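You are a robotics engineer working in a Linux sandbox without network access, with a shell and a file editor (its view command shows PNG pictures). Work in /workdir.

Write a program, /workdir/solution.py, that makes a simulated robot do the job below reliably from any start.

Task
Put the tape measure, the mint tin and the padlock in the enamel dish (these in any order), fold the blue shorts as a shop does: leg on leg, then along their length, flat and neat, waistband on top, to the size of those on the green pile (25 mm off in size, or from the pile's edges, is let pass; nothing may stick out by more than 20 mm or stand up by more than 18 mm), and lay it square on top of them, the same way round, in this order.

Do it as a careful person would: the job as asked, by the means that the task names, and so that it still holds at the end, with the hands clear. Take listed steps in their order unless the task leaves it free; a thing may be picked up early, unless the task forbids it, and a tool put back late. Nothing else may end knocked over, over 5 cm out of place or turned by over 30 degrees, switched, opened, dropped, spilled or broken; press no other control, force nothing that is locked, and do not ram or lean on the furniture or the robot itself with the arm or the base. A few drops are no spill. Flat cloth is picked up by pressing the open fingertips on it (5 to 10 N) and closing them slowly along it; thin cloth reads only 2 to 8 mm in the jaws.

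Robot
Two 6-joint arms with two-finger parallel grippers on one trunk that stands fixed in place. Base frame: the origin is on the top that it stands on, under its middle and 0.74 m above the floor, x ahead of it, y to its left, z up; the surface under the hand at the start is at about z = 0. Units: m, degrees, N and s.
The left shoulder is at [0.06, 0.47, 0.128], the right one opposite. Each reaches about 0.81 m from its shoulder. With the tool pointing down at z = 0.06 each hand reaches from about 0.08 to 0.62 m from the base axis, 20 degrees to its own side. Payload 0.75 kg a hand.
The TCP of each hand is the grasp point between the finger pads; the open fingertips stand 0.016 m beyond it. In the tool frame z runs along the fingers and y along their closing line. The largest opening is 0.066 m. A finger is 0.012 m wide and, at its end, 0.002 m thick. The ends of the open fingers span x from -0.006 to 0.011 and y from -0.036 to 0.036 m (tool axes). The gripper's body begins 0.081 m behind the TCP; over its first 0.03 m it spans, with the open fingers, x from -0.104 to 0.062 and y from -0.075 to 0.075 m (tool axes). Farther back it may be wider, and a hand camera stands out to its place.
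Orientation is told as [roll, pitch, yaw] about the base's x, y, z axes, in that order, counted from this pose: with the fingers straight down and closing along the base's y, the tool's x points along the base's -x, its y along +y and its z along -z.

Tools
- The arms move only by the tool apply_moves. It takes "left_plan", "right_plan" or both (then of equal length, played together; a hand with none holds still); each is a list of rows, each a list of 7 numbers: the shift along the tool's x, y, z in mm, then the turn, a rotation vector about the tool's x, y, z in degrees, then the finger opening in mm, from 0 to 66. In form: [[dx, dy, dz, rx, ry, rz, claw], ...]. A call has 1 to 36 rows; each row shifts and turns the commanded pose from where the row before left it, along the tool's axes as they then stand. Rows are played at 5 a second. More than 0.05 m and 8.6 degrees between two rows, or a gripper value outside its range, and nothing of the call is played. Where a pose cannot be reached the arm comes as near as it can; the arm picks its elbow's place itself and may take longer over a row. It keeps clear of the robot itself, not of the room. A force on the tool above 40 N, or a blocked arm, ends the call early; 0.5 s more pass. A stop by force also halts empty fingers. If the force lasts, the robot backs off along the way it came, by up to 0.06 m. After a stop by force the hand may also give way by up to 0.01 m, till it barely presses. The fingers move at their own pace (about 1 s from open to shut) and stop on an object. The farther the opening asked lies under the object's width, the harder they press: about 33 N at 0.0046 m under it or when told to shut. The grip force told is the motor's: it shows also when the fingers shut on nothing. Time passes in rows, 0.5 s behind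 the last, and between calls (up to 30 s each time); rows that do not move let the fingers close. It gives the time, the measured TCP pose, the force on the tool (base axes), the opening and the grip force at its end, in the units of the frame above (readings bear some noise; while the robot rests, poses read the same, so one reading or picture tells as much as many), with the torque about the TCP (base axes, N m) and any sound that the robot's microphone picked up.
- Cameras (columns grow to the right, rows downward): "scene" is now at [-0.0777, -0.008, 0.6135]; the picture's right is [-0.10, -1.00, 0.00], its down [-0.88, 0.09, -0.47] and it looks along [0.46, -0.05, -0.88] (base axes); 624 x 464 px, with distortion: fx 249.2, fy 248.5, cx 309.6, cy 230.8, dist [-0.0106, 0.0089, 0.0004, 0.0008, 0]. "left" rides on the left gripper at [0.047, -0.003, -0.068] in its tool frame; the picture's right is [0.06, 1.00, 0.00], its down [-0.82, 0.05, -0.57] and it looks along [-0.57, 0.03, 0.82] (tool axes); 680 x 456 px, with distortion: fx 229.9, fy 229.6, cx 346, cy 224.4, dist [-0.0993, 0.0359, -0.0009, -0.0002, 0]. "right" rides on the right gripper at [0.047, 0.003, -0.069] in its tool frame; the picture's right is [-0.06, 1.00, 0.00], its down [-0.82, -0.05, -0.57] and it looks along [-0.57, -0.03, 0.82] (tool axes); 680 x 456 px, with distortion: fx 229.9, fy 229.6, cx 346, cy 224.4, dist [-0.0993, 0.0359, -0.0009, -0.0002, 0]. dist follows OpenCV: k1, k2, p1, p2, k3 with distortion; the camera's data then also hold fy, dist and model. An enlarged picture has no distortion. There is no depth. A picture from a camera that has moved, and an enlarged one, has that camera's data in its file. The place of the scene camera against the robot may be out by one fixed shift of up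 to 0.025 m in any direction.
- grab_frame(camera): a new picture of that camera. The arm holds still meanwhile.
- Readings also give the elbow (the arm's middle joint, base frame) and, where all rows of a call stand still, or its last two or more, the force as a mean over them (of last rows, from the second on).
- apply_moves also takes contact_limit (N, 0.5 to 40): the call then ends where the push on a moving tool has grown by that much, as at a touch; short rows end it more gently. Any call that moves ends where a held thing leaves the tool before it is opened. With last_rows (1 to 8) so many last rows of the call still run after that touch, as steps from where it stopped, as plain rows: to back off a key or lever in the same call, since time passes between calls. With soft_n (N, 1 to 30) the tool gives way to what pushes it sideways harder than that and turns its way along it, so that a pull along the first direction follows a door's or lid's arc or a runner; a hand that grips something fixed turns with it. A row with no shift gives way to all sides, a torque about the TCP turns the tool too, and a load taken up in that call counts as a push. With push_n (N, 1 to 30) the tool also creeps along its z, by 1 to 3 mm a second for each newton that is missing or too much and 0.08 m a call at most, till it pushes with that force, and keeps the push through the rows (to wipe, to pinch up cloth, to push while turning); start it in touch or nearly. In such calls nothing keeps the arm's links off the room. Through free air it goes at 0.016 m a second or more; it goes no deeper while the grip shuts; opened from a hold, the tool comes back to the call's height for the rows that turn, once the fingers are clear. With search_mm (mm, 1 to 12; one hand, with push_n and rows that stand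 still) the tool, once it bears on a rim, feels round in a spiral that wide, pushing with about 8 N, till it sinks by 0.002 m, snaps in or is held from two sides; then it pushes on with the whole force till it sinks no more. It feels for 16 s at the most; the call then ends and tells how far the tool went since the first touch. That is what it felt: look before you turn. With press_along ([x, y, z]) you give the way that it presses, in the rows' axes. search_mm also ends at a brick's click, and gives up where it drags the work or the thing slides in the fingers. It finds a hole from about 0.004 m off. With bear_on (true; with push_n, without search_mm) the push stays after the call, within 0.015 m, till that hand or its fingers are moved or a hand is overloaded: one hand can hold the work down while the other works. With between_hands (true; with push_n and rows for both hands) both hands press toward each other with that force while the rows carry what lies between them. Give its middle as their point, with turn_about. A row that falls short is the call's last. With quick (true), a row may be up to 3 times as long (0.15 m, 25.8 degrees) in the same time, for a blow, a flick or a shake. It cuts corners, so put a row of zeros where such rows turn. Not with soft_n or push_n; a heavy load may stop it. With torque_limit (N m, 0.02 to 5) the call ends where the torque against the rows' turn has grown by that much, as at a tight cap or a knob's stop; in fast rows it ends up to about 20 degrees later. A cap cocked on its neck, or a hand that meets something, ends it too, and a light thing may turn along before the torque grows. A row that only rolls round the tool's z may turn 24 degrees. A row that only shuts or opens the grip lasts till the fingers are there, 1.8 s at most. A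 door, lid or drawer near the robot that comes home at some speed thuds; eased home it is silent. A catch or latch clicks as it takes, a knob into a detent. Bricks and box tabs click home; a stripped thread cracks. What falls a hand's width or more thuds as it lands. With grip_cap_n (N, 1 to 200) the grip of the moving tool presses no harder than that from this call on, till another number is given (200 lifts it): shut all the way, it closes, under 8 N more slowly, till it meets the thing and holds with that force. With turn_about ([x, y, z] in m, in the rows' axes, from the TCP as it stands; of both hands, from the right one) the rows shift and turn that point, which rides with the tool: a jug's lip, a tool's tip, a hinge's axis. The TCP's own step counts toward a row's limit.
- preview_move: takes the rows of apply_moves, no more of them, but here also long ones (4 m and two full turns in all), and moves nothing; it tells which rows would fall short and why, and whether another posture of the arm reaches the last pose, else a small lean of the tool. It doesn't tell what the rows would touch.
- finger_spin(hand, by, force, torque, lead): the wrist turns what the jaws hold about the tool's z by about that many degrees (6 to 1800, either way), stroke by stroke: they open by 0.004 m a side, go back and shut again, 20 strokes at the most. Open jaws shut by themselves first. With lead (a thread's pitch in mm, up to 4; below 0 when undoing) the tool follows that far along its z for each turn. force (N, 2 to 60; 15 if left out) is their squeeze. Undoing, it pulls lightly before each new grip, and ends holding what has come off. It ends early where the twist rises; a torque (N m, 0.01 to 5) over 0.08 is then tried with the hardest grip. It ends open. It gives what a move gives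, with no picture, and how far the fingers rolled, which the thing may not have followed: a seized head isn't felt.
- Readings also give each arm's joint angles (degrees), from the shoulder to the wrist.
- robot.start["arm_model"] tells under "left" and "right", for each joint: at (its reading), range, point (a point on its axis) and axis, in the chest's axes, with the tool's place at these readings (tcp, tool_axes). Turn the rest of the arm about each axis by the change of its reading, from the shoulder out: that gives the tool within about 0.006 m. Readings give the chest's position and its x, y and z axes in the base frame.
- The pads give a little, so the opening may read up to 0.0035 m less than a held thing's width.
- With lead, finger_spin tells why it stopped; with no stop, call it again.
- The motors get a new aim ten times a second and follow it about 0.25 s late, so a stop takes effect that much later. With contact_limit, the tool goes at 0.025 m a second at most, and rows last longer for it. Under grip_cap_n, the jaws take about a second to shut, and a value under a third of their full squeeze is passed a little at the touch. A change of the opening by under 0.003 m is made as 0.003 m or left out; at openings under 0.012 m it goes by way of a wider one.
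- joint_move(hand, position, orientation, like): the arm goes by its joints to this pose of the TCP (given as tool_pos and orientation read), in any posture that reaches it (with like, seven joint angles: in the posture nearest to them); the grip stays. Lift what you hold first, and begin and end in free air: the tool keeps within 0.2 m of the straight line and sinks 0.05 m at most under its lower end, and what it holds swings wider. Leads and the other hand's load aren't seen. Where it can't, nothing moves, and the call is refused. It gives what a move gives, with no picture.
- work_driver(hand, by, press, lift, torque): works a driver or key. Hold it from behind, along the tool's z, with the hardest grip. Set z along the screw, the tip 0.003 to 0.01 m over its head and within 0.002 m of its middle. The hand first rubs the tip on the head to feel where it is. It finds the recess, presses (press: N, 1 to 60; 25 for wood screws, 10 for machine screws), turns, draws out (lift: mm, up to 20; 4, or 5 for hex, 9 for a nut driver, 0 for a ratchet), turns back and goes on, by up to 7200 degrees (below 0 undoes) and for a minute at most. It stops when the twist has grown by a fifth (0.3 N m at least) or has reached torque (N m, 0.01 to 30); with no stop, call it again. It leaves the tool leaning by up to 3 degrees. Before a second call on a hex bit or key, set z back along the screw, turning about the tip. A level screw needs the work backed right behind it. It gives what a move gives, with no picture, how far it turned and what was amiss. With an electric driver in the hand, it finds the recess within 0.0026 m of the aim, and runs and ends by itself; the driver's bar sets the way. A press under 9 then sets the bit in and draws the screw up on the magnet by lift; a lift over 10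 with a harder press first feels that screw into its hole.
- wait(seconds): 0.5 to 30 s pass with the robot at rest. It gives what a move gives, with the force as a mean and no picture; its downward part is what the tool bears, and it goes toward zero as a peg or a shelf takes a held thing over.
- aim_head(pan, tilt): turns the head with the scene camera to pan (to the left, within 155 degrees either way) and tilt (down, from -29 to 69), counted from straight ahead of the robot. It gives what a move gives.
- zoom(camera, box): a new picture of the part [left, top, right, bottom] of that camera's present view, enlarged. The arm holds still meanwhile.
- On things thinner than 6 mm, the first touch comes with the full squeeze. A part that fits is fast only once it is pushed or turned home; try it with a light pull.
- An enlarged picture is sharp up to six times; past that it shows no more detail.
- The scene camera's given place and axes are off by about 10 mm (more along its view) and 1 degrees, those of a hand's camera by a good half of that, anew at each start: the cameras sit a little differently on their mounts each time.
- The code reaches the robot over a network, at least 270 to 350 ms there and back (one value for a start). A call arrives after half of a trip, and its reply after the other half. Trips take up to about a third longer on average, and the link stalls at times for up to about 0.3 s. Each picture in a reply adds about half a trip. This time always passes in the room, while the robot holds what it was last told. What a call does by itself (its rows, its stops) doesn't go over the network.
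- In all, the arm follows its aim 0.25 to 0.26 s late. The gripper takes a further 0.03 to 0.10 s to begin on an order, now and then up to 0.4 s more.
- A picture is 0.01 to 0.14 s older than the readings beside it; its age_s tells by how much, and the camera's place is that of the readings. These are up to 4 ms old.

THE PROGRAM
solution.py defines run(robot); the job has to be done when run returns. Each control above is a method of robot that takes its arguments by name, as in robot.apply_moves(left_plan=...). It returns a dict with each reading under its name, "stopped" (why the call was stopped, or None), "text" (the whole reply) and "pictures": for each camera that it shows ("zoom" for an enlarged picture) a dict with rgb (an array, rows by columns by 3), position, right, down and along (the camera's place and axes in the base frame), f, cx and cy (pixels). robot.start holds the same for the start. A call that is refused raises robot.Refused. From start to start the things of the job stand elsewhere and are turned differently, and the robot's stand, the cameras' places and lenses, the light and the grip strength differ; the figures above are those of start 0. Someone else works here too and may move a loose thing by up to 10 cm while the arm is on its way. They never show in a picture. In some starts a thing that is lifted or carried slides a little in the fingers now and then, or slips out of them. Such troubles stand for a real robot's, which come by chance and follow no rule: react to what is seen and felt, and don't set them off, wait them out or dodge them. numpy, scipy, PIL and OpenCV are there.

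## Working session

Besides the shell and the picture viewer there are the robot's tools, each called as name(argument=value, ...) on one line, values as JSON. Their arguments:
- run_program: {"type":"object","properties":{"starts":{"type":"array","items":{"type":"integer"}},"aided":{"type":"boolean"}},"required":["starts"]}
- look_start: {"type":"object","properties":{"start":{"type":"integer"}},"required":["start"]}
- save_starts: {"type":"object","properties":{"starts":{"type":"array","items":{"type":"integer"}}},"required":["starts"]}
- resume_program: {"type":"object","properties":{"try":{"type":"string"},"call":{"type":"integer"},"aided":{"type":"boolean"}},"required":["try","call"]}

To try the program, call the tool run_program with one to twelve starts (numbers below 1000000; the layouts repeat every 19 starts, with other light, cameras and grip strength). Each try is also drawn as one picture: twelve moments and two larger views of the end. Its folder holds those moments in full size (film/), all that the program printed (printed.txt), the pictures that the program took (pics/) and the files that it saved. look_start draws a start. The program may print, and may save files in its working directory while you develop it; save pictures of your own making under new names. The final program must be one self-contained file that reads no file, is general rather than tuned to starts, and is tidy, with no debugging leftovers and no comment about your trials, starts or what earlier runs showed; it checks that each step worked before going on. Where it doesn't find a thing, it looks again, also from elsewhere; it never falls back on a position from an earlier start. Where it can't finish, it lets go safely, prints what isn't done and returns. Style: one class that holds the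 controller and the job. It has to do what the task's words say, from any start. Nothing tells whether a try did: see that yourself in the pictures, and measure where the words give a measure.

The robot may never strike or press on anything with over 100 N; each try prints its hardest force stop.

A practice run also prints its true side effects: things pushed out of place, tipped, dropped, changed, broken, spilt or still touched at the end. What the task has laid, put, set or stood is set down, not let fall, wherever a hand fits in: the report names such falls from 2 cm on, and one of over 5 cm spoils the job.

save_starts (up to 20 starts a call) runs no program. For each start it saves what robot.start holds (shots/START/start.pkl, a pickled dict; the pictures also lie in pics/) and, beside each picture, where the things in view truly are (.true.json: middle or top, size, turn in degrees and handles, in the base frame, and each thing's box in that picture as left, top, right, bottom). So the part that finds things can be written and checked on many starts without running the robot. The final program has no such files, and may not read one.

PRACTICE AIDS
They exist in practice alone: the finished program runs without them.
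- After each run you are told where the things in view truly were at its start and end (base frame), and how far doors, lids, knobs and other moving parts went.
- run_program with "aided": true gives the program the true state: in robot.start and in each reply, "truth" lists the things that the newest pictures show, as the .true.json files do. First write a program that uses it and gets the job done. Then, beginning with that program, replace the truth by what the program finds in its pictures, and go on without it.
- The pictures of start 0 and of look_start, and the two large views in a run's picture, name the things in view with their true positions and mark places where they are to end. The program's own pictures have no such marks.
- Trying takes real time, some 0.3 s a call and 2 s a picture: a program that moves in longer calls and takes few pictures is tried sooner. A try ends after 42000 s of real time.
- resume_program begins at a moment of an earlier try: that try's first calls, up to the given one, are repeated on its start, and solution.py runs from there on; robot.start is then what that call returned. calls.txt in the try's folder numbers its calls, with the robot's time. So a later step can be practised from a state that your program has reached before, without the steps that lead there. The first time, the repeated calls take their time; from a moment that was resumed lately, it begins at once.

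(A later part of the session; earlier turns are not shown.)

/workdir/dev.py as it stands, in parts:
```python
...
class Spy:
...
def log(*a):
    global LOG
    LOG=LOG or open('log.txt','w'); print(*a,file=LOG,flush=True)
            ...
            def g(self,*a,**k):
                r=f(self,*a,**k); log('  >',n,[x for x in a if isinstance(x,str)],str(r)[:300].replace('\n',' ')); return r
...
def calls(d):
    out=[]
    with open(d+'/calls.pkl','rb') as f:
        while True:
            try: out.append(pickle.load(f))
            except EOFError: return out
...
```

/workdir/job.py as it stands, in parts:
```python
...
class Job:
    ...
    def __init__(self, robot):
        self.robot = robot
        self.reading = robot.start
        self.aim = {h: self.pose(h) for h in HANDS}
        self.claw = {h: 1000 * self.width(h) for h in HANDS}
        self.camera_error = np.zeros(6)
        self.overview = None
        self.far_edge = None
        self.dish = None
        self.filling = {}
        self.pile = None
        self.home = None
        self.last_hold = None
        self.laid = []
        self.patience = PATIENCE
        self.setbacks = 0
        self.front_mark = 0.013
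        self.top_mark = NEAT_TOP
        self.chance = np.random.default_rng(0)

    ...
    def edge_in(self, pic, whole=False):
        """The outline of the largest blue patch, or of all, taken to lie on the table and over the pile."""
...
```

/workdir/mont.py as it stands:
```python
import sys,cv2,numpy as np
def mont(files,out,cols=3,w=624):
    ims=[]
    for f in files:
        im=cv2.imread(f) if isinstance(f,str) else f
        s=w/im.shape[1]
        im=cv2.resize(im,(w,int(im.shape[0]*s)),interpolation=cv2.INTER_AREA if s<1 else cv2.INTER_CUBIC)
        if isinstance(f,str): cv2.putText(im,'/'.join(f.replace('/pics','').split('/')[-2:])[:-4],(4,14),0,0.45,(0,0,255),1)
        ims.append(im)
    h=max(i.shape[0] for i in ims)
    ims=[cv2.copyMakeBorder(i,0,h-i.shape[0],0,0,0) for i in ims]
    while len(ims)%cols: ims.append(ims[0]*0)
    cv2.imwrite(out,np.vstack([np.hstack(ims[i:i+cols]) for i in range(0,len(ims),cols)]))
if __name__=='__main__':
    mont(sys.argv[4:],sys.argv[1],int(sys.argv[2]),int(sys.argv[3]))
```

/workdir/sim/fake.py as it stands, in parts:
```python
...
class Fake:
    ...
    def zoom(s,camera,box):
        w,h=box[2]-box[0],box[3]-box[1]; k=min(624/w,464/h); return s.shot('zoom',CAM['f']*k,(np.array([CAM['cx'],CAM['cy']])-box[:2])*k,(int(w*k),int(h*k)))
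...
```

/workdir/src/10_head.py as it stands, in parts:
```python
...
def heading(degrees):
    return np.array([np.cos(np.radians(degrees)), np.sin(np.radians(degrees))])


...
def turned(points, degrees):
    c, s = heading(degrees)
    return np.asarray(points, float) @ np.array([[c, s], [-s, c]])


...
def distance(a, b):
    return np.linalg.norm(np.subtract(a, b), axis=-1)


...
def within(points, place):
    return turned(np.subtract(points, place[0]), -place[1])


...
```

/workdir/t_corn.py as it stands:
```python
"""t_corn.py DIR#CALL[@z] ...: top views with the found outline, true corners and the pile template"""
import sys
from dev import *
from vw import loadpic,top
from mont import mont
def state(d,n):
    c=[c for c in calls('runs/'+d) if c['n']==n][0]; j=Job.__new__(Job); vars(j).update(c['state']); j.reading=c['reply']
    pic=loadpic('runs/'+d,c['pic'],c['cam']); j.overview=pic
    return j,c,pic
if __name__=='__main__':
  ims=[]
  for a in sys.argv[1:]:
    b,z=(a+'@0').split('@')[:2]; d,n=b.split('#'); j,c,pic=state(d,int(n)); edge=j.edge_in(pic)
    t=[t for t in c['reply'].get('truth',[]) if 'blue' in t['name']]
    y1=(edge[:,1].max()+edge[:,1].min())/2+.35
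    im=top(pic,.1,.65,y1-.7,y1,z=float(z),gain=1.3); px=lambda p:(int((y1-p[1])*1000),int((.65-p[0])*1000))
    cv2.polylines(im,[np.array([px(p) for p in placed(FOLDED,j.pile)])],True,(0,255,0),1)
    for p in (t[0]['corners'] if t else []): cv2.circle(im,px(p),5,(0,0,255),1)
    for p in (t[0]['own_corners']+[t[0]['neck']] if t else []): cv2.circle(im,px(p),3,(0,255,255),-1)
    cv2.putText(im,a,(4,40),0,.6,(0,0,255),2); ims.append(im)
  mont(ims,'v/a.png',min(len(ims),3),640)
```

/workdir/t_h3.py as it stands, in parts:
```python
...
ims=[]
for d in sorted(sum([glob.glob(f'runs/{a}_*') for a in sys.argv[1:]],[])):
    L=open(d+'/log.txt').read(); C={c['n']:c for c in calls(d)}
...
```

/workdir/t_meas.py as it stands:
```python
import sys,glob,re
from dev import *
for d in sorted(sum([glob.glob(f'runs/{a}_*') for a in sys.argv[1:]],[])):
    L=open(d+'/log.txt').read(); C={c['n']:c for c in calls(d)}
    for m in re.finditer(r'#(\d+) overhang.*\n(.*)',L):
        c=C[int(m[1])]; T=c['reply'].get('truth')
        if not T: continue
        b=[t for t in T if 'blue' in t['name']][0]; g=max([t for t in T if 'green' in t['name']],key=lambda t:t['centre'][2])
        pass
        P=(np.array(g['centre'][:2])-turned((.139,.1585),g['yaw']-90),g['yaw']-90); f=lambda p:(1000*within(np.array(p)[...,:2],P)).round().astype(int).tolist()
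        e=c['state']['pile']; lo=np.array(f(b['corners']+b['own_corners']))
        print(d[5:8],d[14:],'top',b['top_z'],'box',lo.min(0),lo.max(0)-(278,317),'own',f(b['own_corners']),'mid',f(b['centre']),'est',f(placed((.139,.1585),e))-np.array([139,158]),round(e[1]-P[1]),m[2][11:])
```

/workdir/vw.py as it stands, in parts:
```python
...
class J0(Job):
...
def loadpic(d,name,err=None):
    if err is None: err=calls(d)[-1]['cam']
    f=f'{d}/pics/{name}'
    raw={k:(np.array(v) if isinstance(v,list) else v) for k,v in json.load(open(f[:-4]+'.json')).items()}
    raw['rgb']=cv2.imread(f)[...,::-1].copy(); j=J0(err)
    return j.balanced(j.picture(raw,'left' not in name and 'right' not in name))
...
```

View /workdir/v/a.png

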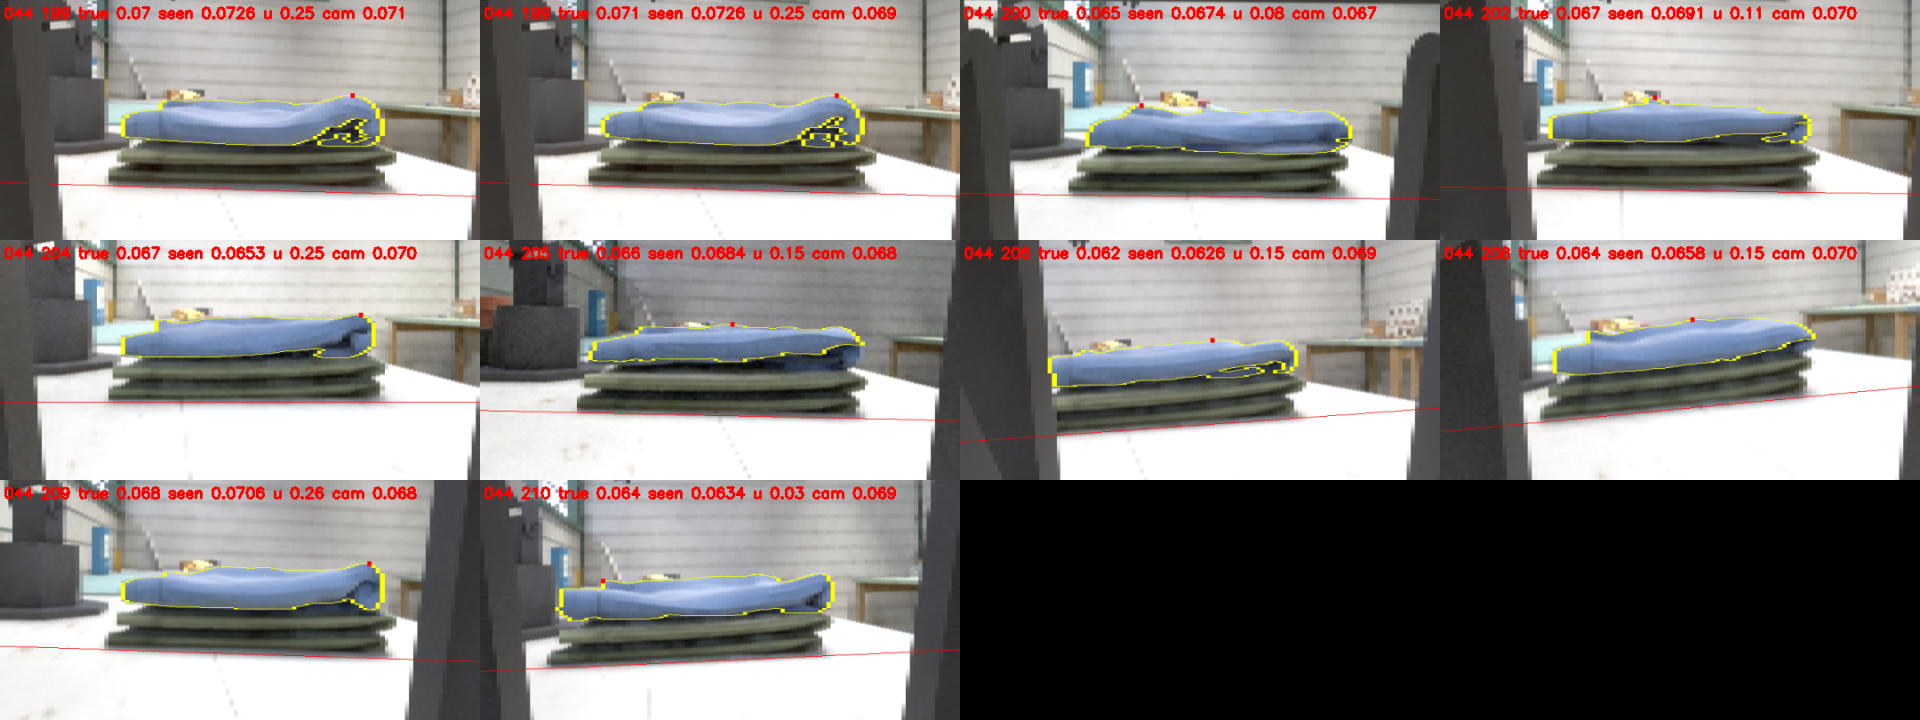

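```bash
cd /workdir; export OMP_NUM_THREADS=1; python3 t_meas.py 044 | grep free; for s in 201 202; do grep -B4 'way to' runs/044_start$s/log.txt | cut -c1-330; done; cat t_round.py
```

```text
044 199 top 0.07 box [1 0] [12 -1] own [[109, 289], [84, 303], [20, 182], [15, 188]] mid [153, 129] est [-1  0] -3  free [-0.0123  0.0058  0.0141 -0.011 ]
044 199 top 0.071 box [1 0] [14 -1] own [[109, 289], [84, 303], [21, 182], [15, 192]] mid [153, 129] est [-1  0] -3  free [-0.0126  0.0047  0.0133 -0.011 ]
044 200 top 0.065 box [0 6] [ 15 -12] own [[128, 292], [122, 294], [30, 192], [0, 156]] mid [165, 135] est [0 2] -1  free [ 0.0044 -0.0007  0.0183 -0.0165]
044 202 top 0.067 box [2 7] [ 6 -4] own [[91, 313], [83, 301], [13, 188], [15, 200]] mid [151, 141] est [-1  1] 0  free [-0.0028 -0.0089  0.0039  0.002 ]
044 203 top 0.064 box [-6 -7] [17 -6] own [[115, 311], [94, 309], [12, 201], [16, 203]] mid [159, 138] est [3 6] -1  free [ 0.0086  0.0021  0.0183 -0.0124]
044 204 top 0.067 box [8 7] [ -5 -15] own [[83, 290], [69, 302], [15, 194], [8, 174]] mid [146, 136] est [-2 -3] 1  free [-0.0079 -0.0063 -0.0022 -0.0134]
044 205 top 0.066 box [ 4 12] [ 4 -5] own [[103, 300], [79, 310], [12, 190], [19, 203]] mid [156, 142] est [0 2] 0  free [-0.0032 -0.0126  0.0038 -0.001 ]
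044 206 top 0.062 box [-5 -4] [-7 -8] own [[87, 288], [78, 304], [7, 198], [14, 197]] mid [147, 137] est [-2  3] -2  free [-0.0027 -0.0035 -0.0013 -0.0127]
044 208 top 0.064 box [1 0] [ 3 -2] own [[113, 276], [125, 315], [1, 165], [14, 176]] mid [156, 134] est [ 0 -3] -1  free [ 0.0033  0.0024  0.006  -0.0067]
044 209 top 0.068 box [5 0] [11  4] own [[101, 296], [97, 321], [8, 187], [17, 185]] mid [152, 135] est [0 1] -2  free [-0.0053  0.003   0.0137  0.0049]
044 210 top 0.064 box [-2 10] [-5 11] own [[108, 289], [103, 328], [-1, 176], [10, 190]] mid [156, 141] est [-1  2] -1  free [ 0.0009 -0.0043  0.0083  0.004 ]
  > find_waistband [] [array([ 0.1434, -0.1275]), array([ 0.2958, -0.121 ])]
  > wide_grips [] {'left': Grip(point=array([0.5452, 0.1157]), yaw=168.22426361790767, opening=54, side=0, least=0.0003), 'right': Grip(point=array([0.1507, 0.1979]), yaw=-11.775736382092344, opening=54, side=0, least=0.0003)}
#125 229.4|1802 pinch l p=[0.536 0.137 0.093] e=[-9. 16. 68.] F=[-6.8, 5.3, -0.8] w=54.6 
#125 229.4|1802 pinch r p=[0.122 0.169 0.084] e=[-19. -21.  62.] F=[1.0, -9.0, -0.8] w=53.9 
  setback the way to the cloth was blocked
  > find_waistband [] [array([ 0.1178, -0.1694]), array([ 0.4387, -0.1643])]
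  > wide_grips [] {'left': Grip(point=array([0.5657, 0.1552]), yaw=172.67420449036155, opening=54, side=0, least=0.0003), 'right': Grip(point=array([0.1391, 0.2101]), yaw=-7.325795509638467, opening=54, side=0, least=0.0003)}
#109 185.4|1390 pinch l p=[0.554 0.18  0.089] e=[-12.  19.  64.] F=[-8.8, 4.3, -1.9] w=52.8 
#109 185.4|1390 pinch r p=[0.12  0.149 0.091] e=[-10. -53.  69.] F=[-0.2, -7.1, -0.6] w=52.8 
  setback the way to the cloth was blocked
--
  > find_waistband [] [array([ 0.1176, -0.1697]), array([ 0.4387, -0.1644])]
  > wide_grips [] {'left': Grip(point=array([0.5657, 0.1552]), yaw=172.66769787092068, opening=54, side=0, least=0.0003), 'right': Grip(point=array([0.1391, 0.2101]), yaw=-7.332302129079335, opening=54, side=0, least=0.0003)}
#120 200.9|1411 pinch l p=[0.553 0.181 0.091] e=[-13.  20.  65.] F=[-8.3, 2.7, -1.8] w=52.8 
#120 200.9|1411 pinch r p=[0.12  0.152 0.09 ] e=[-10. -50.  69.] F=[1.2, -7.5, 0.1] w=52.8 
  setback the way to the cloth was blocked
--
  > find_waistband [] [array([ 0.118 , -0.1695]), array([ 0.4389, -0.1642])]
  > wide_grips [] {'left': Grip(point=array([0.5657, 0.1552]), yaw=172.67210846057995, opening=54, side=0, least=0.0003), 'right': Grip(point=array([0.1391, 0.2101]), yaw=-7.3278915394200475, opening=54, side=0, least=0.0003)}
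#131 216.6|1435 pinch l p=[0.555 0.182 0.091] e=[-11.  21.  66.] F=[-7.8, 3.8, -0.8] w=52.8 
#131 216.6|1435 pinch r p=[0.119 0.15  0.09 ] e=[-10. -52.  69.] F=[0.4, -7.4, 0.3] w=52.8 
  setback the way to the cloth was blocked
"""t_round.py RUN COLS START[:first[:last]]..: spreading rounds; red=W, yellow=H, green=grips"""
import sys,re
from t_corn import *
ims=[]; cols=int(sys.argv[2])
for a in sys.argv[3:]:
    s,f,l=(a.split(':')+['',''])[:3]; d=f'{sys.argv[1]}_start{s}'; L=open(f'runs/{d}/log.txt').read().split('\n'); C={c['n']:c for c in calls('runs/'+d)}
    idx=[i for i,x in enumerate(L) if x.startswith('  area')]+[len(L)]
    for i,k in list(zip(idx,idx[1:]))[int(f or 1):int(l or 99)]:
        n=int(L[i-1].split()[0][1:]); c=C[n]; pic=loadpic('runs/'+d,c['pic'],c['cam']); im=top(pic,.05,.65,-.33,.42,z=.005,gain=1.4); px=lambda p:(int((.42-p[1])*1000),int((.65-p[0])*1000))
        t=[t for t in c['reply']['truth'] if 'blue' in t['name']][0]
        for q,p in enumerate(t['own_corners']): cv2.circle(im,px(p),9,(0,255,255) if q<2 else (0,0,255),-1)
        for x in L[i:k]:
            m=re.match(r'#(\d+) \S+ pinch (\w) .*w=([\d.]+)',x)
            if m and float(m[3])<25:
                h={'l':'left','r':'right'}[m[2]]; p,R=C[int(m[1])]['aim'][h]; cv2.circle(im,px(p+TIP*R[:,2]),13,(0,255,0) if float(m[3])>.3 else (255,0,255),3)
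        txt=' '.join(x.split(None,1)[1] for x in L[i:k] if x.startswith(('  span','  hold')))
        cv2.putText(im,f'{s}#{n} '+txt.replace('drop ','').replace('0.','.'),(4,36),0,1.3,(0,0,255),3); ims.append(im)
mont(ims,'v/a.png',cols,1980//cols)
```

```bash
cd /workdir; export OMP_NUM_THREADS=1; grep -h '> seam_ends' runs/04[14]_*/log.txt | awk 'NR%2==1' | cut -c1-120 | head -30; python3 t_round.py 044 6 201:2 207:1
```

```text
  > seam_ends [] {'left': array([ 0.1271, -0.0936]), 'right': array([ 0.5185, -0.222 ])}
  > seam_ends [] {'left': array([ 0.1308, -0.0778]), 'right': array([ 0.527 , -0.1853])}
  > seam_ends [] {'left': array([ 0.1288, -0.0972]), 'right': array([ 0.5351, -0.2145])}
  > seam_ends [] {'left': array([ 0.1427, -0.09  ]), 'right': array([ 0.5605, -0.1934])}
  > seam_ends [] {'left': array([ 0.1351, -0.0932]), 'right': array([ 0.5454, -0.2133])}
  > seam_ends [] {'left': array([ 0.1219, -0.084 ]), 'right': array([ 0.5145, -0.2137])}
  > seam_ends [] {'left': array([ 0.1295, -0.1019]), 'right': array([ 0.5394, -0.2047])}
  > seam_ends [] {'left': array([ 0.1379, -0.1098]), 'right': array([ 0.5416, -0.1958])}
  > seam_ends [] {'left': array([ 0.1314, -0.089 ]), 'right': array([ 0.5265, -0.2213])}
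  > seam_ends [] {'left': array([ 0.1262, -0.0735]), 'right': array([ 0.521 , -0.1836])}
  > seam_ends [] {'left': array([ 0.133 , -0.0976]), 'right': array([ 0.5485, -0.1942])}
  > seam_ends [] {'left': array([ 0.1384, -0.1032]), 'right': array([ 0.5567, -0.2158])}
  > seam_ends [] {'left': array([ 0.1438, -0.1046]), 'right': array([ 0.5454, -0.2191])}
  > seam_ends [] {'left': array([ 0.1307, -0.0894]), 'right': array([ 0.5358, -0.199 ])}
  > seam_ends [] {'left': array([ 0.1191, -0.0942]), 'right': array([ 0.5016, -0.2167])}
  > seam_ends [] {'left': array([ 0.1414, -0.1005]), 'right': array([ 0.5616, -0.1916])}
  > seam_ends [] {'left': array([ 0.1492, -0.1026]), 'right': array([ 0.5516, -0.2212])}
  > seam_ends [] {'left': array([ 0.1251, -0.0835]), 'right': array([ 0.5335, -0.1916])}
```

View /workdir/v/a.png

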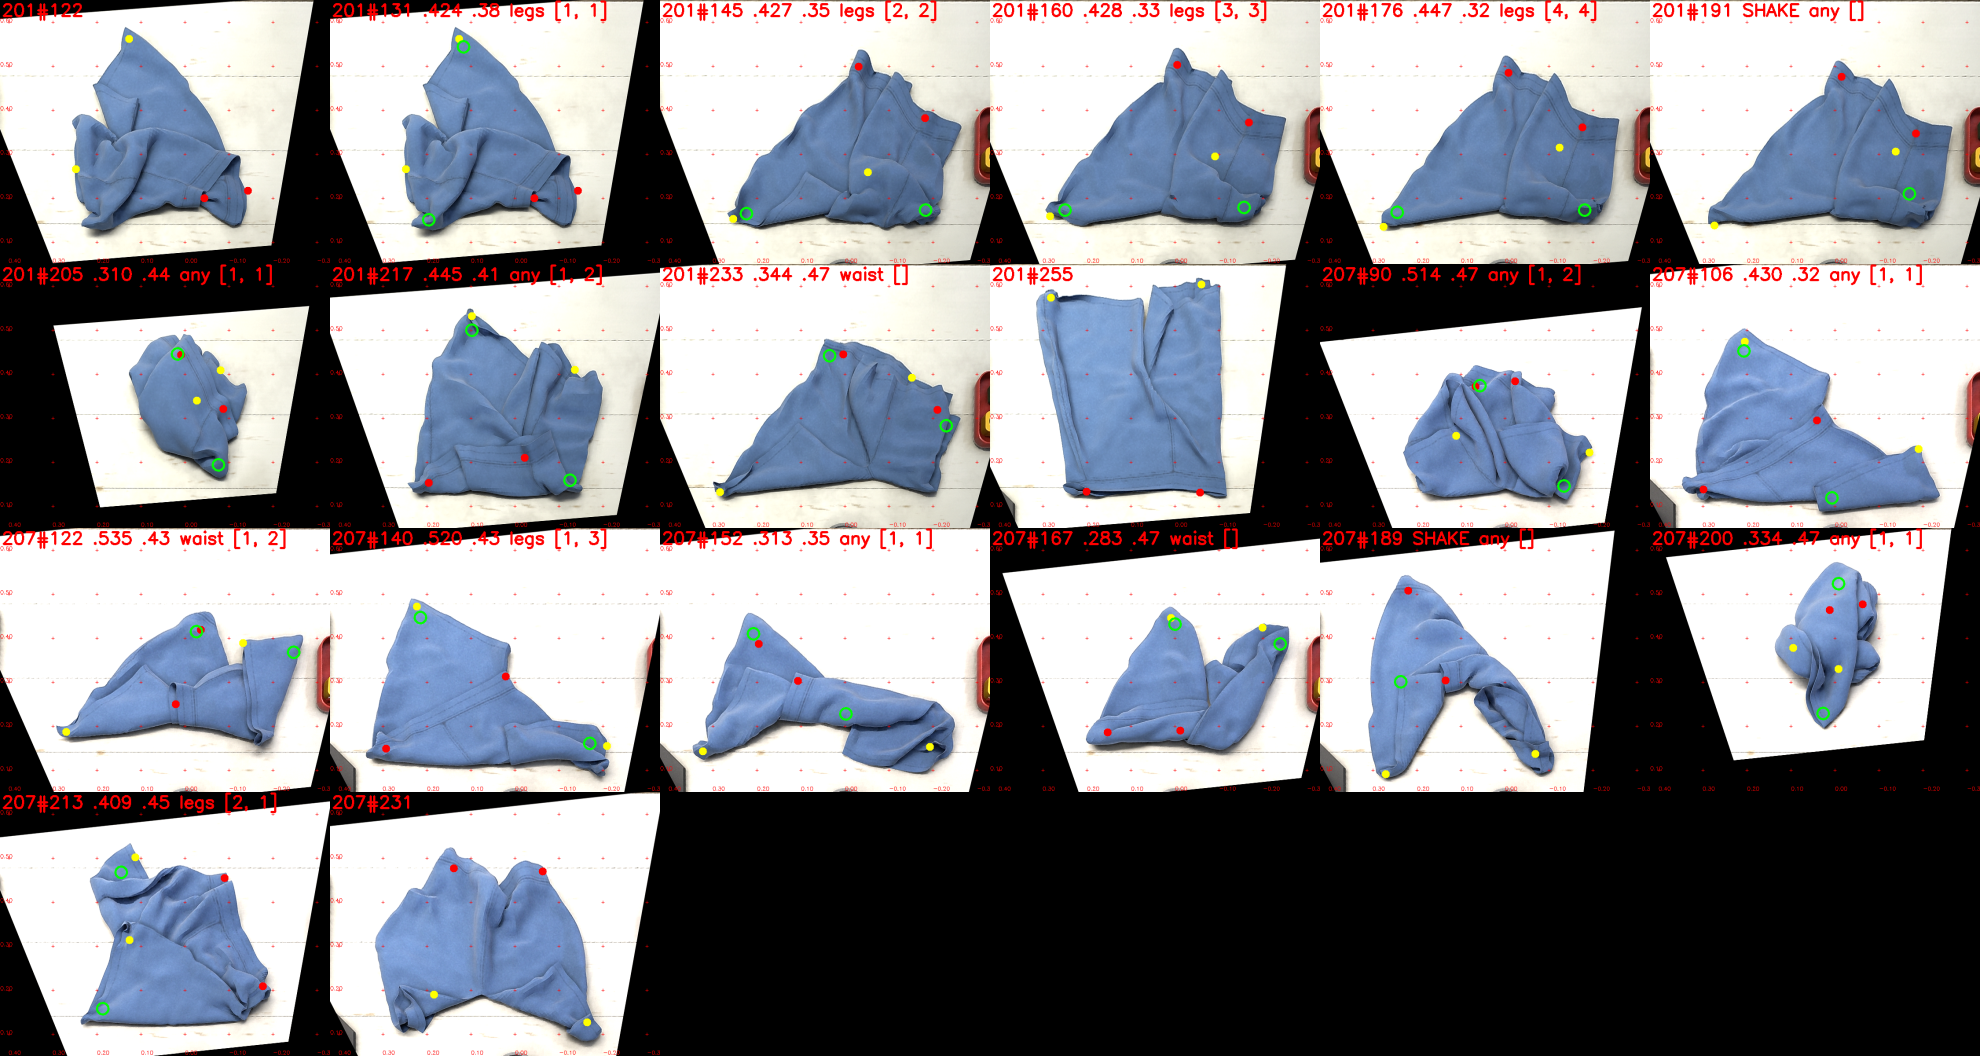

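```bash
cd /workdir; export OMP_NUM_THREADS=1; cat > t_far.py <<'EOF'
import sys,re,glob
from t_corn import *
for d in sorted(sum([glob.glob(f'runs/{a}_*') for a in sys.argv[1:]],[])):
    L=open(f'{d}/log.txt').read().split('\n'); C={c['n']:c for c in calls(d)}
    idx=[i for i,x in enumerate(L) if x.startswith('  area')]+[len(L)]
    for i,k in zip(idx,idx[1:]):
        c=C[int(L[i-1].split()[0][1:])]; st=c['state']
        if st['last_hold']!='legs': continue
        nxt=' '.join(x.split(None,1)[1] for x in L[i:k] if x.startswith(('  span','  hold')))
        if 'waist' in nxt or not nxt: continue
        j=J0(c['cam']); vars(j).update(st); pic=loadpic(d,c['pic'],c['cam']); edge=j.edge_in(pic)
        co=np.array([edge[np.argmax(edge @ heading(turn))] - 0.04 * heading(turn) for turn in (25, -25)])
        t=[t for t in c['reply']['truth'] if 'blue' in t['name']][0]; W=np.array(t['own_corners'])[2:,:2]
        D=distance(co[:,None],W); best=min([[D[0,0],D[1,1]],[D[0,1],D[1,0]]],key=sum)
        print(d[5:8],d[14:],c['n'],[t for _,t in st['laid']],L[i].split()[1],'along/across',abs(co[0]-co[1]).round(2),'to W',np.round(best,2),'|',nxt)
EOF
python3 t_far.py 035 036 039 040 041 044 2>&1 | tail -40
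```

```text
Traceback (most recent call last):
  File "/workdir/t_far.py", line 11, in <module>
    j=J0(c['cam']); vars(j).update(st); pic=loadpic(d,c['pic'],c['cam']); edge=j.edge_in(pic)
      ^^
NameError: name 'J0' is not defined
```

```bash
cd /workdir; export OMP_NUM_THREADS=1; sed -i 's/^from t_corn import \*/from t_corn import *\nfrom vw import J0/' t_far.py; python3 t_far.py 035 036 039 040 041 044 2>&1 | tail -40
```

```text
035 115 266 [1, 1] 0.51 along/across [0.01 0.05] to W [0.31 0.27] | 0.534 drop 0.45 legs [1, 2]
035 120 106 [2, 2] 0.48 along/across [0.07 0.3 ] to W [0.01 0.02] | 0.295 drop 0.47
035 126 115 [2, 2] 0.46 along/across [0.08 0.2 ] to W [0.02 0.07] | 0.387 drop 0.34 legs [3, 3]
035 126 130 [3, 3] 0.48 along/across [0.08 0.2 ] to W [0.03 0.07] | 0.515 drop 0.34 legs [4, 4]
035 126 182 [1, 1] 0.56 along/across [0.   0.02] to W [0.42 0.19] | SHAKE any []
035 126 213 [1, 1] 0.57 along/across [0.   0.01] to W [0.28 0.34] | 0.515 drop 0.45 legs [1, 1]
036 133 104 [2, 2] 0.42 along/across [0.03 0.15] to W [0.03 0.11] | 0.539 drop 0.35 legs [3, 3]
036 135 131 [1, 1] 0.49 along/across [0.02 0.1 ] to W [0.31 0.14] | 0.501 drop 0.40 any [1, 2]
036 137 218 [1, 1] 0.65 along/across [0.01 0.09] to W [0.31 0.56] | 0.436 drop 0.45 legs [1, 2]
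036 147 110 [1, 1] 0.51 along/across [0.   0.01] to W [0.36 0.39] | 0.443 drop 0.47 legs [1, 2]
036 147 125 [1, 2] 0.60 along/across [0.   0.02] to W [0.39 0.5 ] | 0.511 drop 0.46 legs [2, 1]
036 150 199 [1, 1] 0.67 along/across [0.01 0.23] to W [0.04 0.44] | 0.461 drop 0.44 legs [1, 2]
039 152 104 [2, 2] 0.41 along/across [0.02 0.17] to W [0.03 0.11] | 0.349 drop 0.26 legs [3, 3]
039 152 119 [3, 3] 0.42 along/across [0.01 0.17] to W [0.03 0.1 ] | 0.545 drop 0.28 legs [4, 4]
039 162 107 [2, 2] 0.51 along/across [0.03 0.22] to W [0.   0.03] | 0.531 drop 0.38 legs [3, 3]
039 165 185 [2, 1] 0.41 along/across [0.   0.03] to W [0.01 0.21] | SHAKE any []
039 168 104 [2, 2] 0.40 along/across [0.05 0.14] to W [0.03 0.1 ] | 0.513 drop 0.29 legs [3, 3]
039 170 128 [1, 1] 0.61 along/across [0.   0.09] to W [0.02 0.02] | 0.463 drop 0.47 any [1, 2]
039 170 159 [3, 3] 0.55 along/across [0.07 0.26] to W [0.04 0.03] | 0.467 drop 0.33 legs [1, 4]
039 170 175 [1, 4] 0.55 along/across [0.13 0.34] to W [0.05 0.47] | SHAKE any []
040 171 108 [2, 2] 0.46 along/across [0.01 0.14] to W [0.01 0.04] | 0.415 drop 0.47 legs [1, 3]
040 171 124 [1, 3] 0.68 along/across [0.01 0.11] to W [0.3  0.42] | 0.440 drop 0.43 legs [1, 4]
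040 172 123 [2, 1] 0.62 along/across [0.07 0.17] to W [0.05 0.03] | 0.509 drop 0.38 legs [3, 2]
040 175 229 [1, 2] 0.69 along/across [0.07 0.24] to W [0.52 0.13] | 0.487 drop 0.45 legs [1, 2]
040 177 123 [1, 3] 0.43 along/across [0.02 0.14] to W [0.01 0.07] | 0.397 drop 0.45 legs [1, 4]
040 177 138 [1, 4] 0.42 along/across [0.   0.03] to W [0.15 0.39] | 0.432 drop 0.41 legs [2, 5]
040 177 153 [2, 5] 0.46 along/across [0.   0.03] to W [0.17 0.39] | 0.391 drop 0.33 any [1, 1]
041 189 177 [2, 2] 0.38 along/across [0.01 0.29] to W [0.02 0.03] | 0.447 drop 0.47 any [1, 1]
041 196 134 [1, 1] 0.52 along/across [0.  0.1] to W [0.15 0.12] | 0.247 drop 0.47 legs [2, 2]
044 200 115 [1, 1] 0.49 along/across [0.   0.03] to W [0.48 0.31] | 0.414 drop 0.41 legs [1, 2]
044 201 145 [1, 1] 0.52 along/across [0.   0.02] to W [0.18 0.01] | 0.427 drop 0.35 legs [2, 2]
044 201 160 [2, 2] 0.53 along/across [0.   0.02] to W [0.2  0.01] | 0.428 drop 0.33 legs [3, 3]
044 201 176 [3, 3] 0.51 along/across [0.04 0.08] to W [0.01 0.11] | 0.447 drop 0.32 legs [4, 4]
044 201 191 [4, 4] 0.51 along/across [0.04 0.08] to W [0.01 0.12] | SHAKE any []
044 206 105 [2, 2] 0.38 along/across [0.03 0.15] to W [0.03 0.12] | 0.378 drop 0.26 legs [3, 3]
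044 206 120 [3, 3] 0.41 along/across [0.01 0.17] to W [0.03 0.09] | 0.409 drop 0.27 legs [4, 4]
044 207 152 [1, 3] 0.40 along/across [0.   0.02] to W [0.15 0.04] | 0.313 drop 0.35 any [1, 1]
044 209 128 [2, 2] 0.43 along/across [0.01 0.14] to W [0.02 0.06] | 0.534 drop 0.39 legs [3, 3]
```

```bash
cd /workdir; export OMP_NUM_THREADS=1; python3 - <<'EOF'
import re,glob
for d in sorted(glob.glob('runs/04[14]_*')):
    L=open(d+'/log.txt').read()
    if '== strip' not in L: continue
    A=L[:L.index('== strip')]; tops=re.findall(r'survey \S+zoom.png .*, ([\d.]+)\)\n  area ([\d.]+)',A)
    B=L[L.index('== strip'):]; t=re.findall(r'overhang \S+ .*, ([\d.]+)\)\n== overhang free',B)
    print(d[5:8],d[14:],'flat',tops[-3],'strip',tops[-2][0],tops[-1][0],'packet',re.findall(r'dab top before ([\d.]+)',B)[:1],t)
EOF
grep -n -B3 -A8 'area 0.09' runs/044_start199/log.txt | cut -c1-220; python3 t_round.py 044 5 199:4 203:5 200:4:9
```

```text
041 188 flat ('0.028', '0.95') strip 0.035 0.035 packet [] ['0.066', '0.066']
041 190 flat ('0.027', '0.93') strip 0.03 0.03 packet [] ['0.068', '0.064']
041 191 flat ('0.023', '0.96') strip 0.025 0.025 packet [] ['0.066', '0.065']
041 192 flat ('0.025', '0.95') strip 0.03 0.03 packet [] ['0.069', '0.065']
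041 193 flat ('0.026', '0.96') strip 0.033 0.033 packet [] ['0.071', '0.067']
041 194 flat ('0.029', '0.95') strip 0.036 0.036 packet [] ['0.075', '0.075']
041 195 flat ('0.03', '0.96') strip 0.033 0.033 packet [] ['0.066', '0.066']
041 198 flat ('0.02', '0.93') strip 0.032 0.032 packet [] ['0.07', '0.066']
044 199 flat ('0.028', '0.92') strip 0.037 0.037 packet ['0.073'] ['0.07', '0.071']
044 200 flat ('0.033', '0.92') strip 0.039 0.039 packet ['0.073'] ['0.065']
044 202 flat ('0.024', '0.96') strip 0.038 0.038 packet ['0.072'] ['0.067']
044 203 flat ('0.032', '0.96') strip 0.036 0.036 packet ['0.072'] ['0.064']
044 204 flat ('0.021', '0.95') strip 0.033 0.033 packet ['0.071'] ['0.067']
044 205 flat ('0.037', '0.96') strip 0.042 0.042 packet ['0.07'] ['0.066']
044 206 flat ('0.028', '0.94') strip 0.032 0.032 packet ['0.064'] ['0.062']
044 208 flat ('0.027', '0.91') strip 0.029 0.029 packet ['0.07'] ['0.064']
044 209 flat ('0.026', '0.95') strip 0.032 0.032 packet ['0.07'] ['0.068']
044 210 flat ('0.026', '0.95') strip 0.033 0.033 packet ['0.07'] ['0.064']
311-  > push_pile [] True
312-#243 survey 276_scene.png ([[0.324, 0.712, 0.036], [0.298, 0.724, 0.035], [0.244, 0.598, 0.04], [0.238, 0.607, 0.055]], [0.241, 0.433, 0.035], 0.3, 0.071)
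313-#244 survey 277_zoom.png ([[0.324, 0.712, 0.036], [0.298, 0.724, 0.035], [0.244, 0.598, 0.04], [0.238, 0.607, 0.055]], [0.241, 0.433, 0.035], 0.3, 0.071)
314:  area 0.09 flat 0.229 strip 0.187
315-  hold SHAKE
316-#245 419.1|4661 pinch l p=[0.291 0.565 0.061] e=[-0.  0.  1.] F=[1.0, 0.7, 1.5] w=54.1 
317-#246 425.3|4825 pinch l p=[0.292 0.566 0.056] e=[ 1.  2. -4.] F=[1.1, 1.6, 8.5] w=7.4 
318-#247 428.1|4883 carry l p=[0.292 0.564 0.312] e=[-1. -1. -4.] F=[-1.0, -0.1, -3.8] w=4.2 
319-#248 429.1|4900 park r p=[ 0.3   -0.52   0.296] e=[ 0.  0. -4.] F=[-0.2, -0.1, 0.0] w=65.6 
320-#250 438.3|5032 let_go l p=[0.278 0.014 0.127] e=[  3.  -1. -14.] F=[2.3, -5.0, 0.4] w=4.2 
321-#251 439.7|5050 let_go l p=[0.203 0.03  0.056] e=[3. 0. 0.] F=[0.6, -0.6, 1.0] w=4.2 
322-#252 441.6|5067 park l p=[0.2   0.034 0.114] e=[  0.   4. -16.] F=[1.0, -0.4, -2.4] w=36.2 
```

View /workdir/v/a.png

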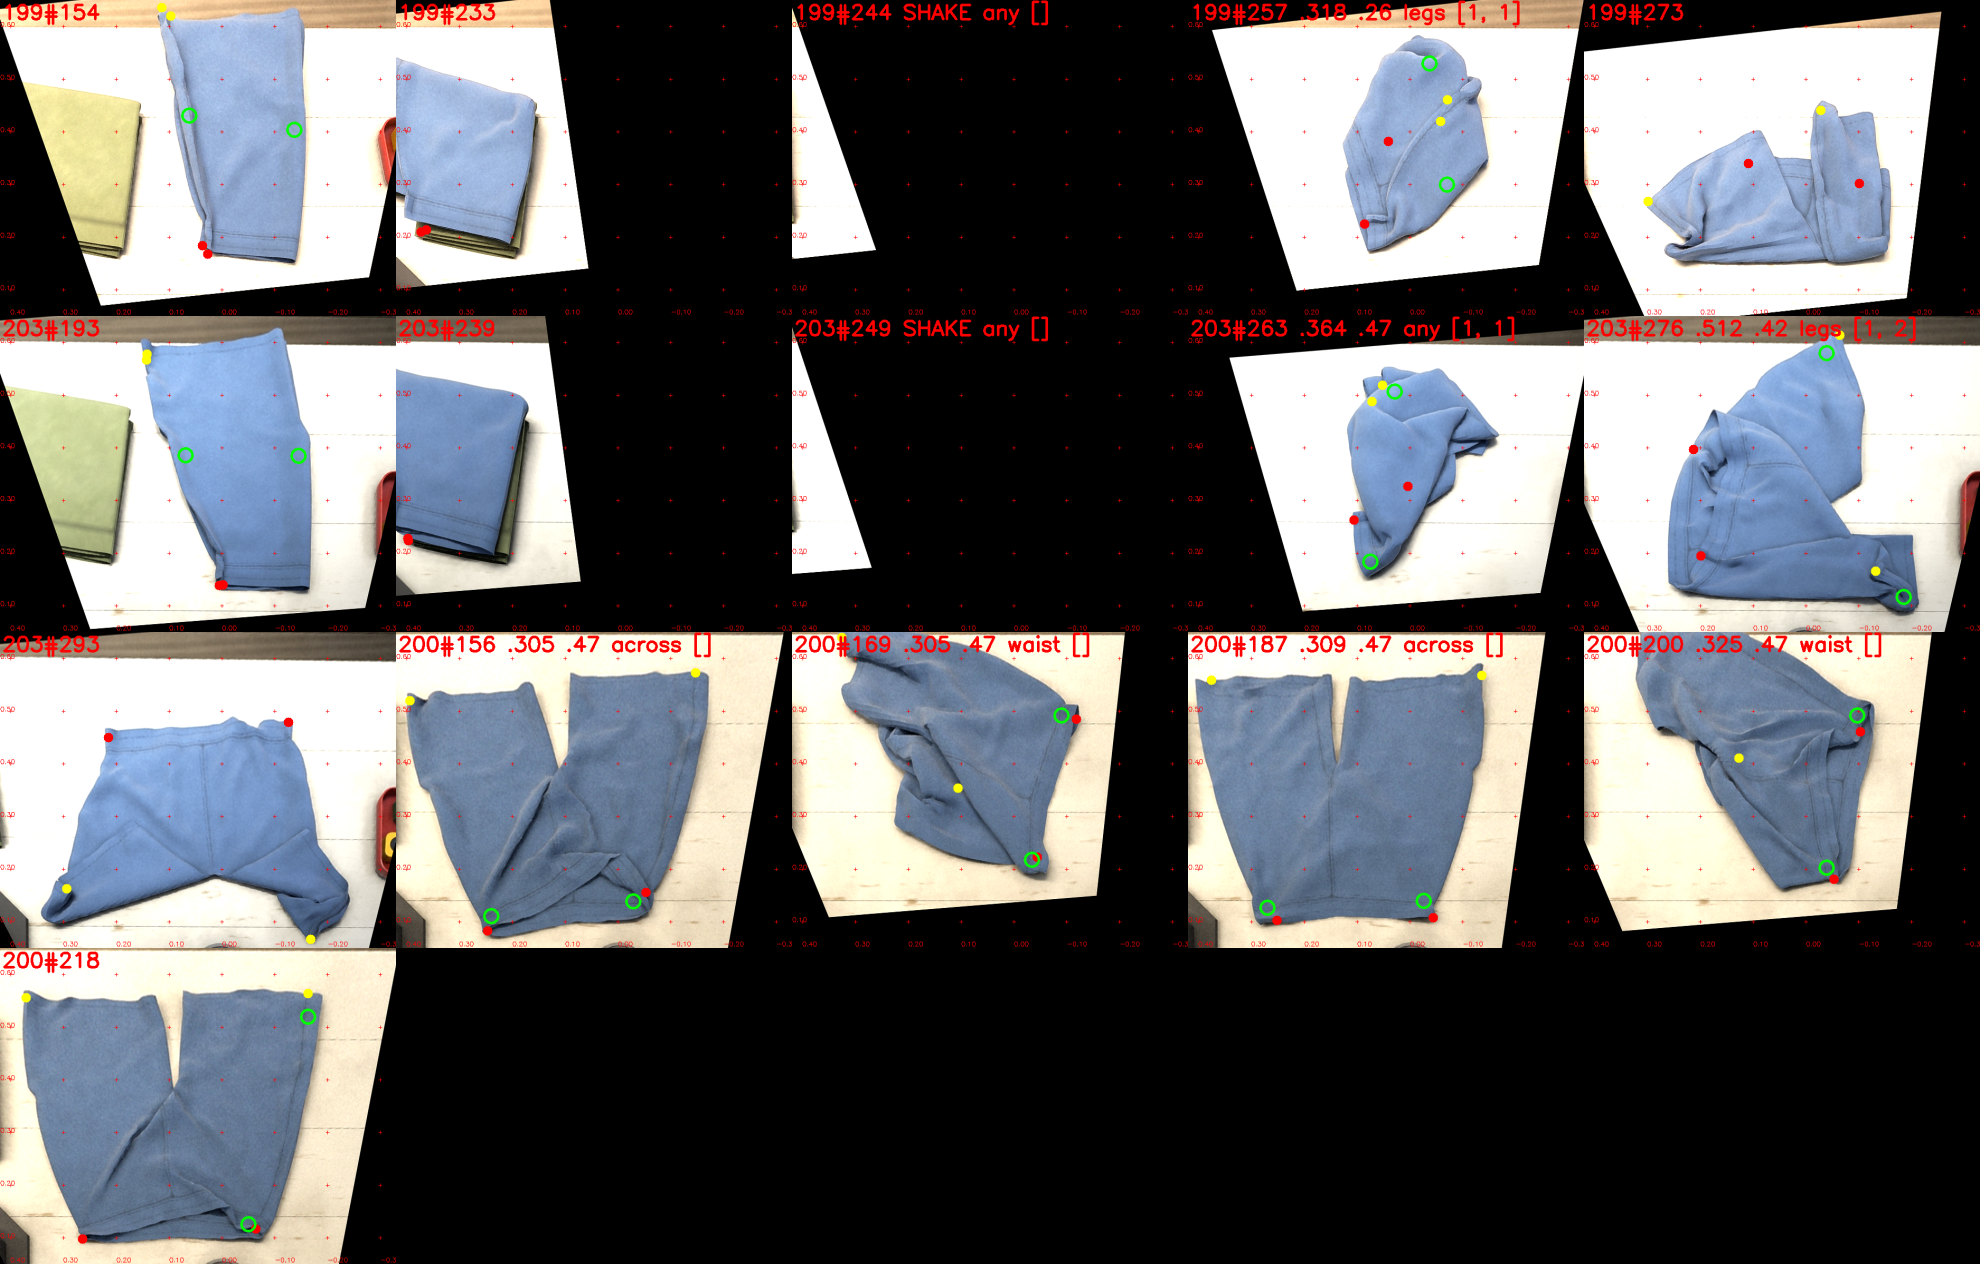

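```bash
cd /workdir; export OMP_NUM_THREADS=1; cat > t_end.py <<'EOF'
"""t_end.py RUN: true measures at the last picture of the pile"""
import sys,glob,re
from dev import *
for d in sorted(sum([glob.glob(f'runs/{a}_*') for a in sys.argv[1:]],[])):
    if '== accepted True' not in open(d+'/log.txt').read(): continue
    C=calls(d); G=lambda c:[t for t in c['reply'].get('truth',[]) if 'green' in t['name']]; B=lambda c:[t for t in c['reply'].get('truth',[]) if 'blue' in t['name']]
    c=[c for c in C if G(c) and B(c)][-1]; b=B(c)[0]; g=max(G(c),key=lambda t:t['centre'][2]); g0=max(G([c for c in C if len(G(c))==2][0]),key=lambda t:t['centre'][2])
    P=(np.array(g['centre'][:2])-turned((.139,.1585),g['yaw']-90),g['yaw']-90); f=lambda p:(1000*within(np.array(p)[...,:2],P)).round().astype(int).tolist()
    lo=np.array(f(b['corners']+b['own_corners']))
    print(d[14:],c['n'],'top',b['top_z'],'box',lo.min(0),lo.max(0)-(278,317),'own',f(b['own_corners']),'z',[round(1000*p[2]) for p in b['own_corners']],'neck',f(b['neck']),'pile off',round(1000*distance(g['centre'][:2],g0['centre'][:2])),round(g['yaw']-g0['yaw']))
print({k:v for k,v in b.items()}); print(g)
EOF
python3 t_end.py 041 044; python3 t_pk.py 044 p 199 200 202 203 204 205 206 208 209 210
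```

```text
188 193 top 0.066 box [3 3] [ -2 -14] own [[92, 303], [61, 273], [13, 162], [3, 188]] z [33, 41, 42, 57] neck [7, 7] pile off 6 0
190 198 top 0.064 box [-12   6] [13 13] own [[131, 320], [109, 316], [-4, 186], [-4, 191]] z [26, 33, 47, 57] neck [-12, 19] pile off 12 -6
191 208 top 0.065 box [-4  3] [-9  1] own [[89, 286], [102, 306], [-4, 192], [3, 173]] z [33, 34, 42, 59] neck [10, 11] pile off 16 -4
192 239 top 0.065 box [-10  -1] [ 3 -3] own [[97, 314], [107, 314], [38, 123], [10, 187]] z [33, 55, 46, 55] neck [-6, 13] pile off 11 -6
193 200 top 0.067 box [12  7] [ -1 -12] own [[82, 305], [70, 293], [19, 175], [15, 182]] z [33, 39, 42, 63] neck [15, 9] pile off 12 -3
194 177 top 0.075 box [ 5 14] [ 2 -5] own [[105, 312], [75, 303], [16, 200], [5, 194]] z [33, 30, 41, 58] neck [8, 31] pile off 11 2
195 202 top 0.066 box [15  2] [ 5 -9] own [[76, 280], [89, 308], [18, 168], [23, 194]] z [33, 52, 48, 48] neck [13, 8] pile off 5 -4
198 191 top 0.066 box [-13  -5] [-3 -4] own [[92, 292], [84, 299], [17, 193], [7, 189]] z [33, 35, 46, 57] neck [-9, 39] pile off 26 -9
200 314 top 0.064 box [0 5] [ 15 -11] own [[129, 292], [123, 295], [30, 194], [0, 157]] z [51, 38, 37, 31] neck [28, 31] pile off 18 -3
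202 319 top 0.067 box [1 7] [ 5 -3] own [[91, 314], [84, 302], [14, 189], [14, 202]] z [36, 54, 40, 50] neck [1, 16] pile off 7 -4
204 226 top 0.067 box [9 6] [ -4 -16] own [[85, 290], [70, 301], [15, 193], [9, 174]] z [33, 44, 39, 56] neck [9, 22] pile off 7 -3
205 206 top 0.066 box [ 3 11] [ 3 -6] own [[102, 299], [78, 310], [12, 189], [18, 202]] z [33, 41, 41, 60] neck [3, 17] pile off 2 -1
206 241 top 0.062 box [-5 -4] [-8 -9] own [[86, 287], [78, 303], [6, 196], [14, 195]] z [33, 53, 49, 54] neck [-5, 19] pile off 23 -6
208 230 top 0.064 box [ 2 -1] [ 3 -2] own [[113, 277], [124, 315], [2, 166], [14, 176]] z [33, 37, 42, 64] neck [9, -1] pile off 6 -2
209 264 top 0.068 box [ 4 -3] [12  4] own [[102, 296], [99, 321], [8, 189], [18, 186]] z [33, 41, 42, 54] neck [7, 14] pile off 15 -7
210 218 top 0.064 box [-1 11] [-4 12] own [[108, 290], [103, 329], [-1, 177], [10, 191]] z [33, 36, 53, 62] neck [-1, 16] pile off 8 -10
{'name': 'blue shorts', 'centre': [0.372, 0.446, 0.041], 'corners': [[0.234, 0.299, 0.044], [0.505, 0.332, 0.051], [0.468, 0.609, 0.042], [0.294, 0.624, 0.036]], 'top_z': 0.064, 'own_corners': [[0.304, 0.586, 0.033], [0.294, 0.624, 0.036], [0.212, 0.459, 0.053], [0.221, 0.474, 0.062]], 'lies_open': 0.32, 'neck': [0.234, 0.299, 0.044]}
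{'name': 'folded green shorts', 'centre': [0.353, 0.46, 0.024], 'size': [0.317, 0.278, 0.016], 'yaw': 98.0, 'tilt': 0, 'foot_top_z': [0.016, 0.032]}
```

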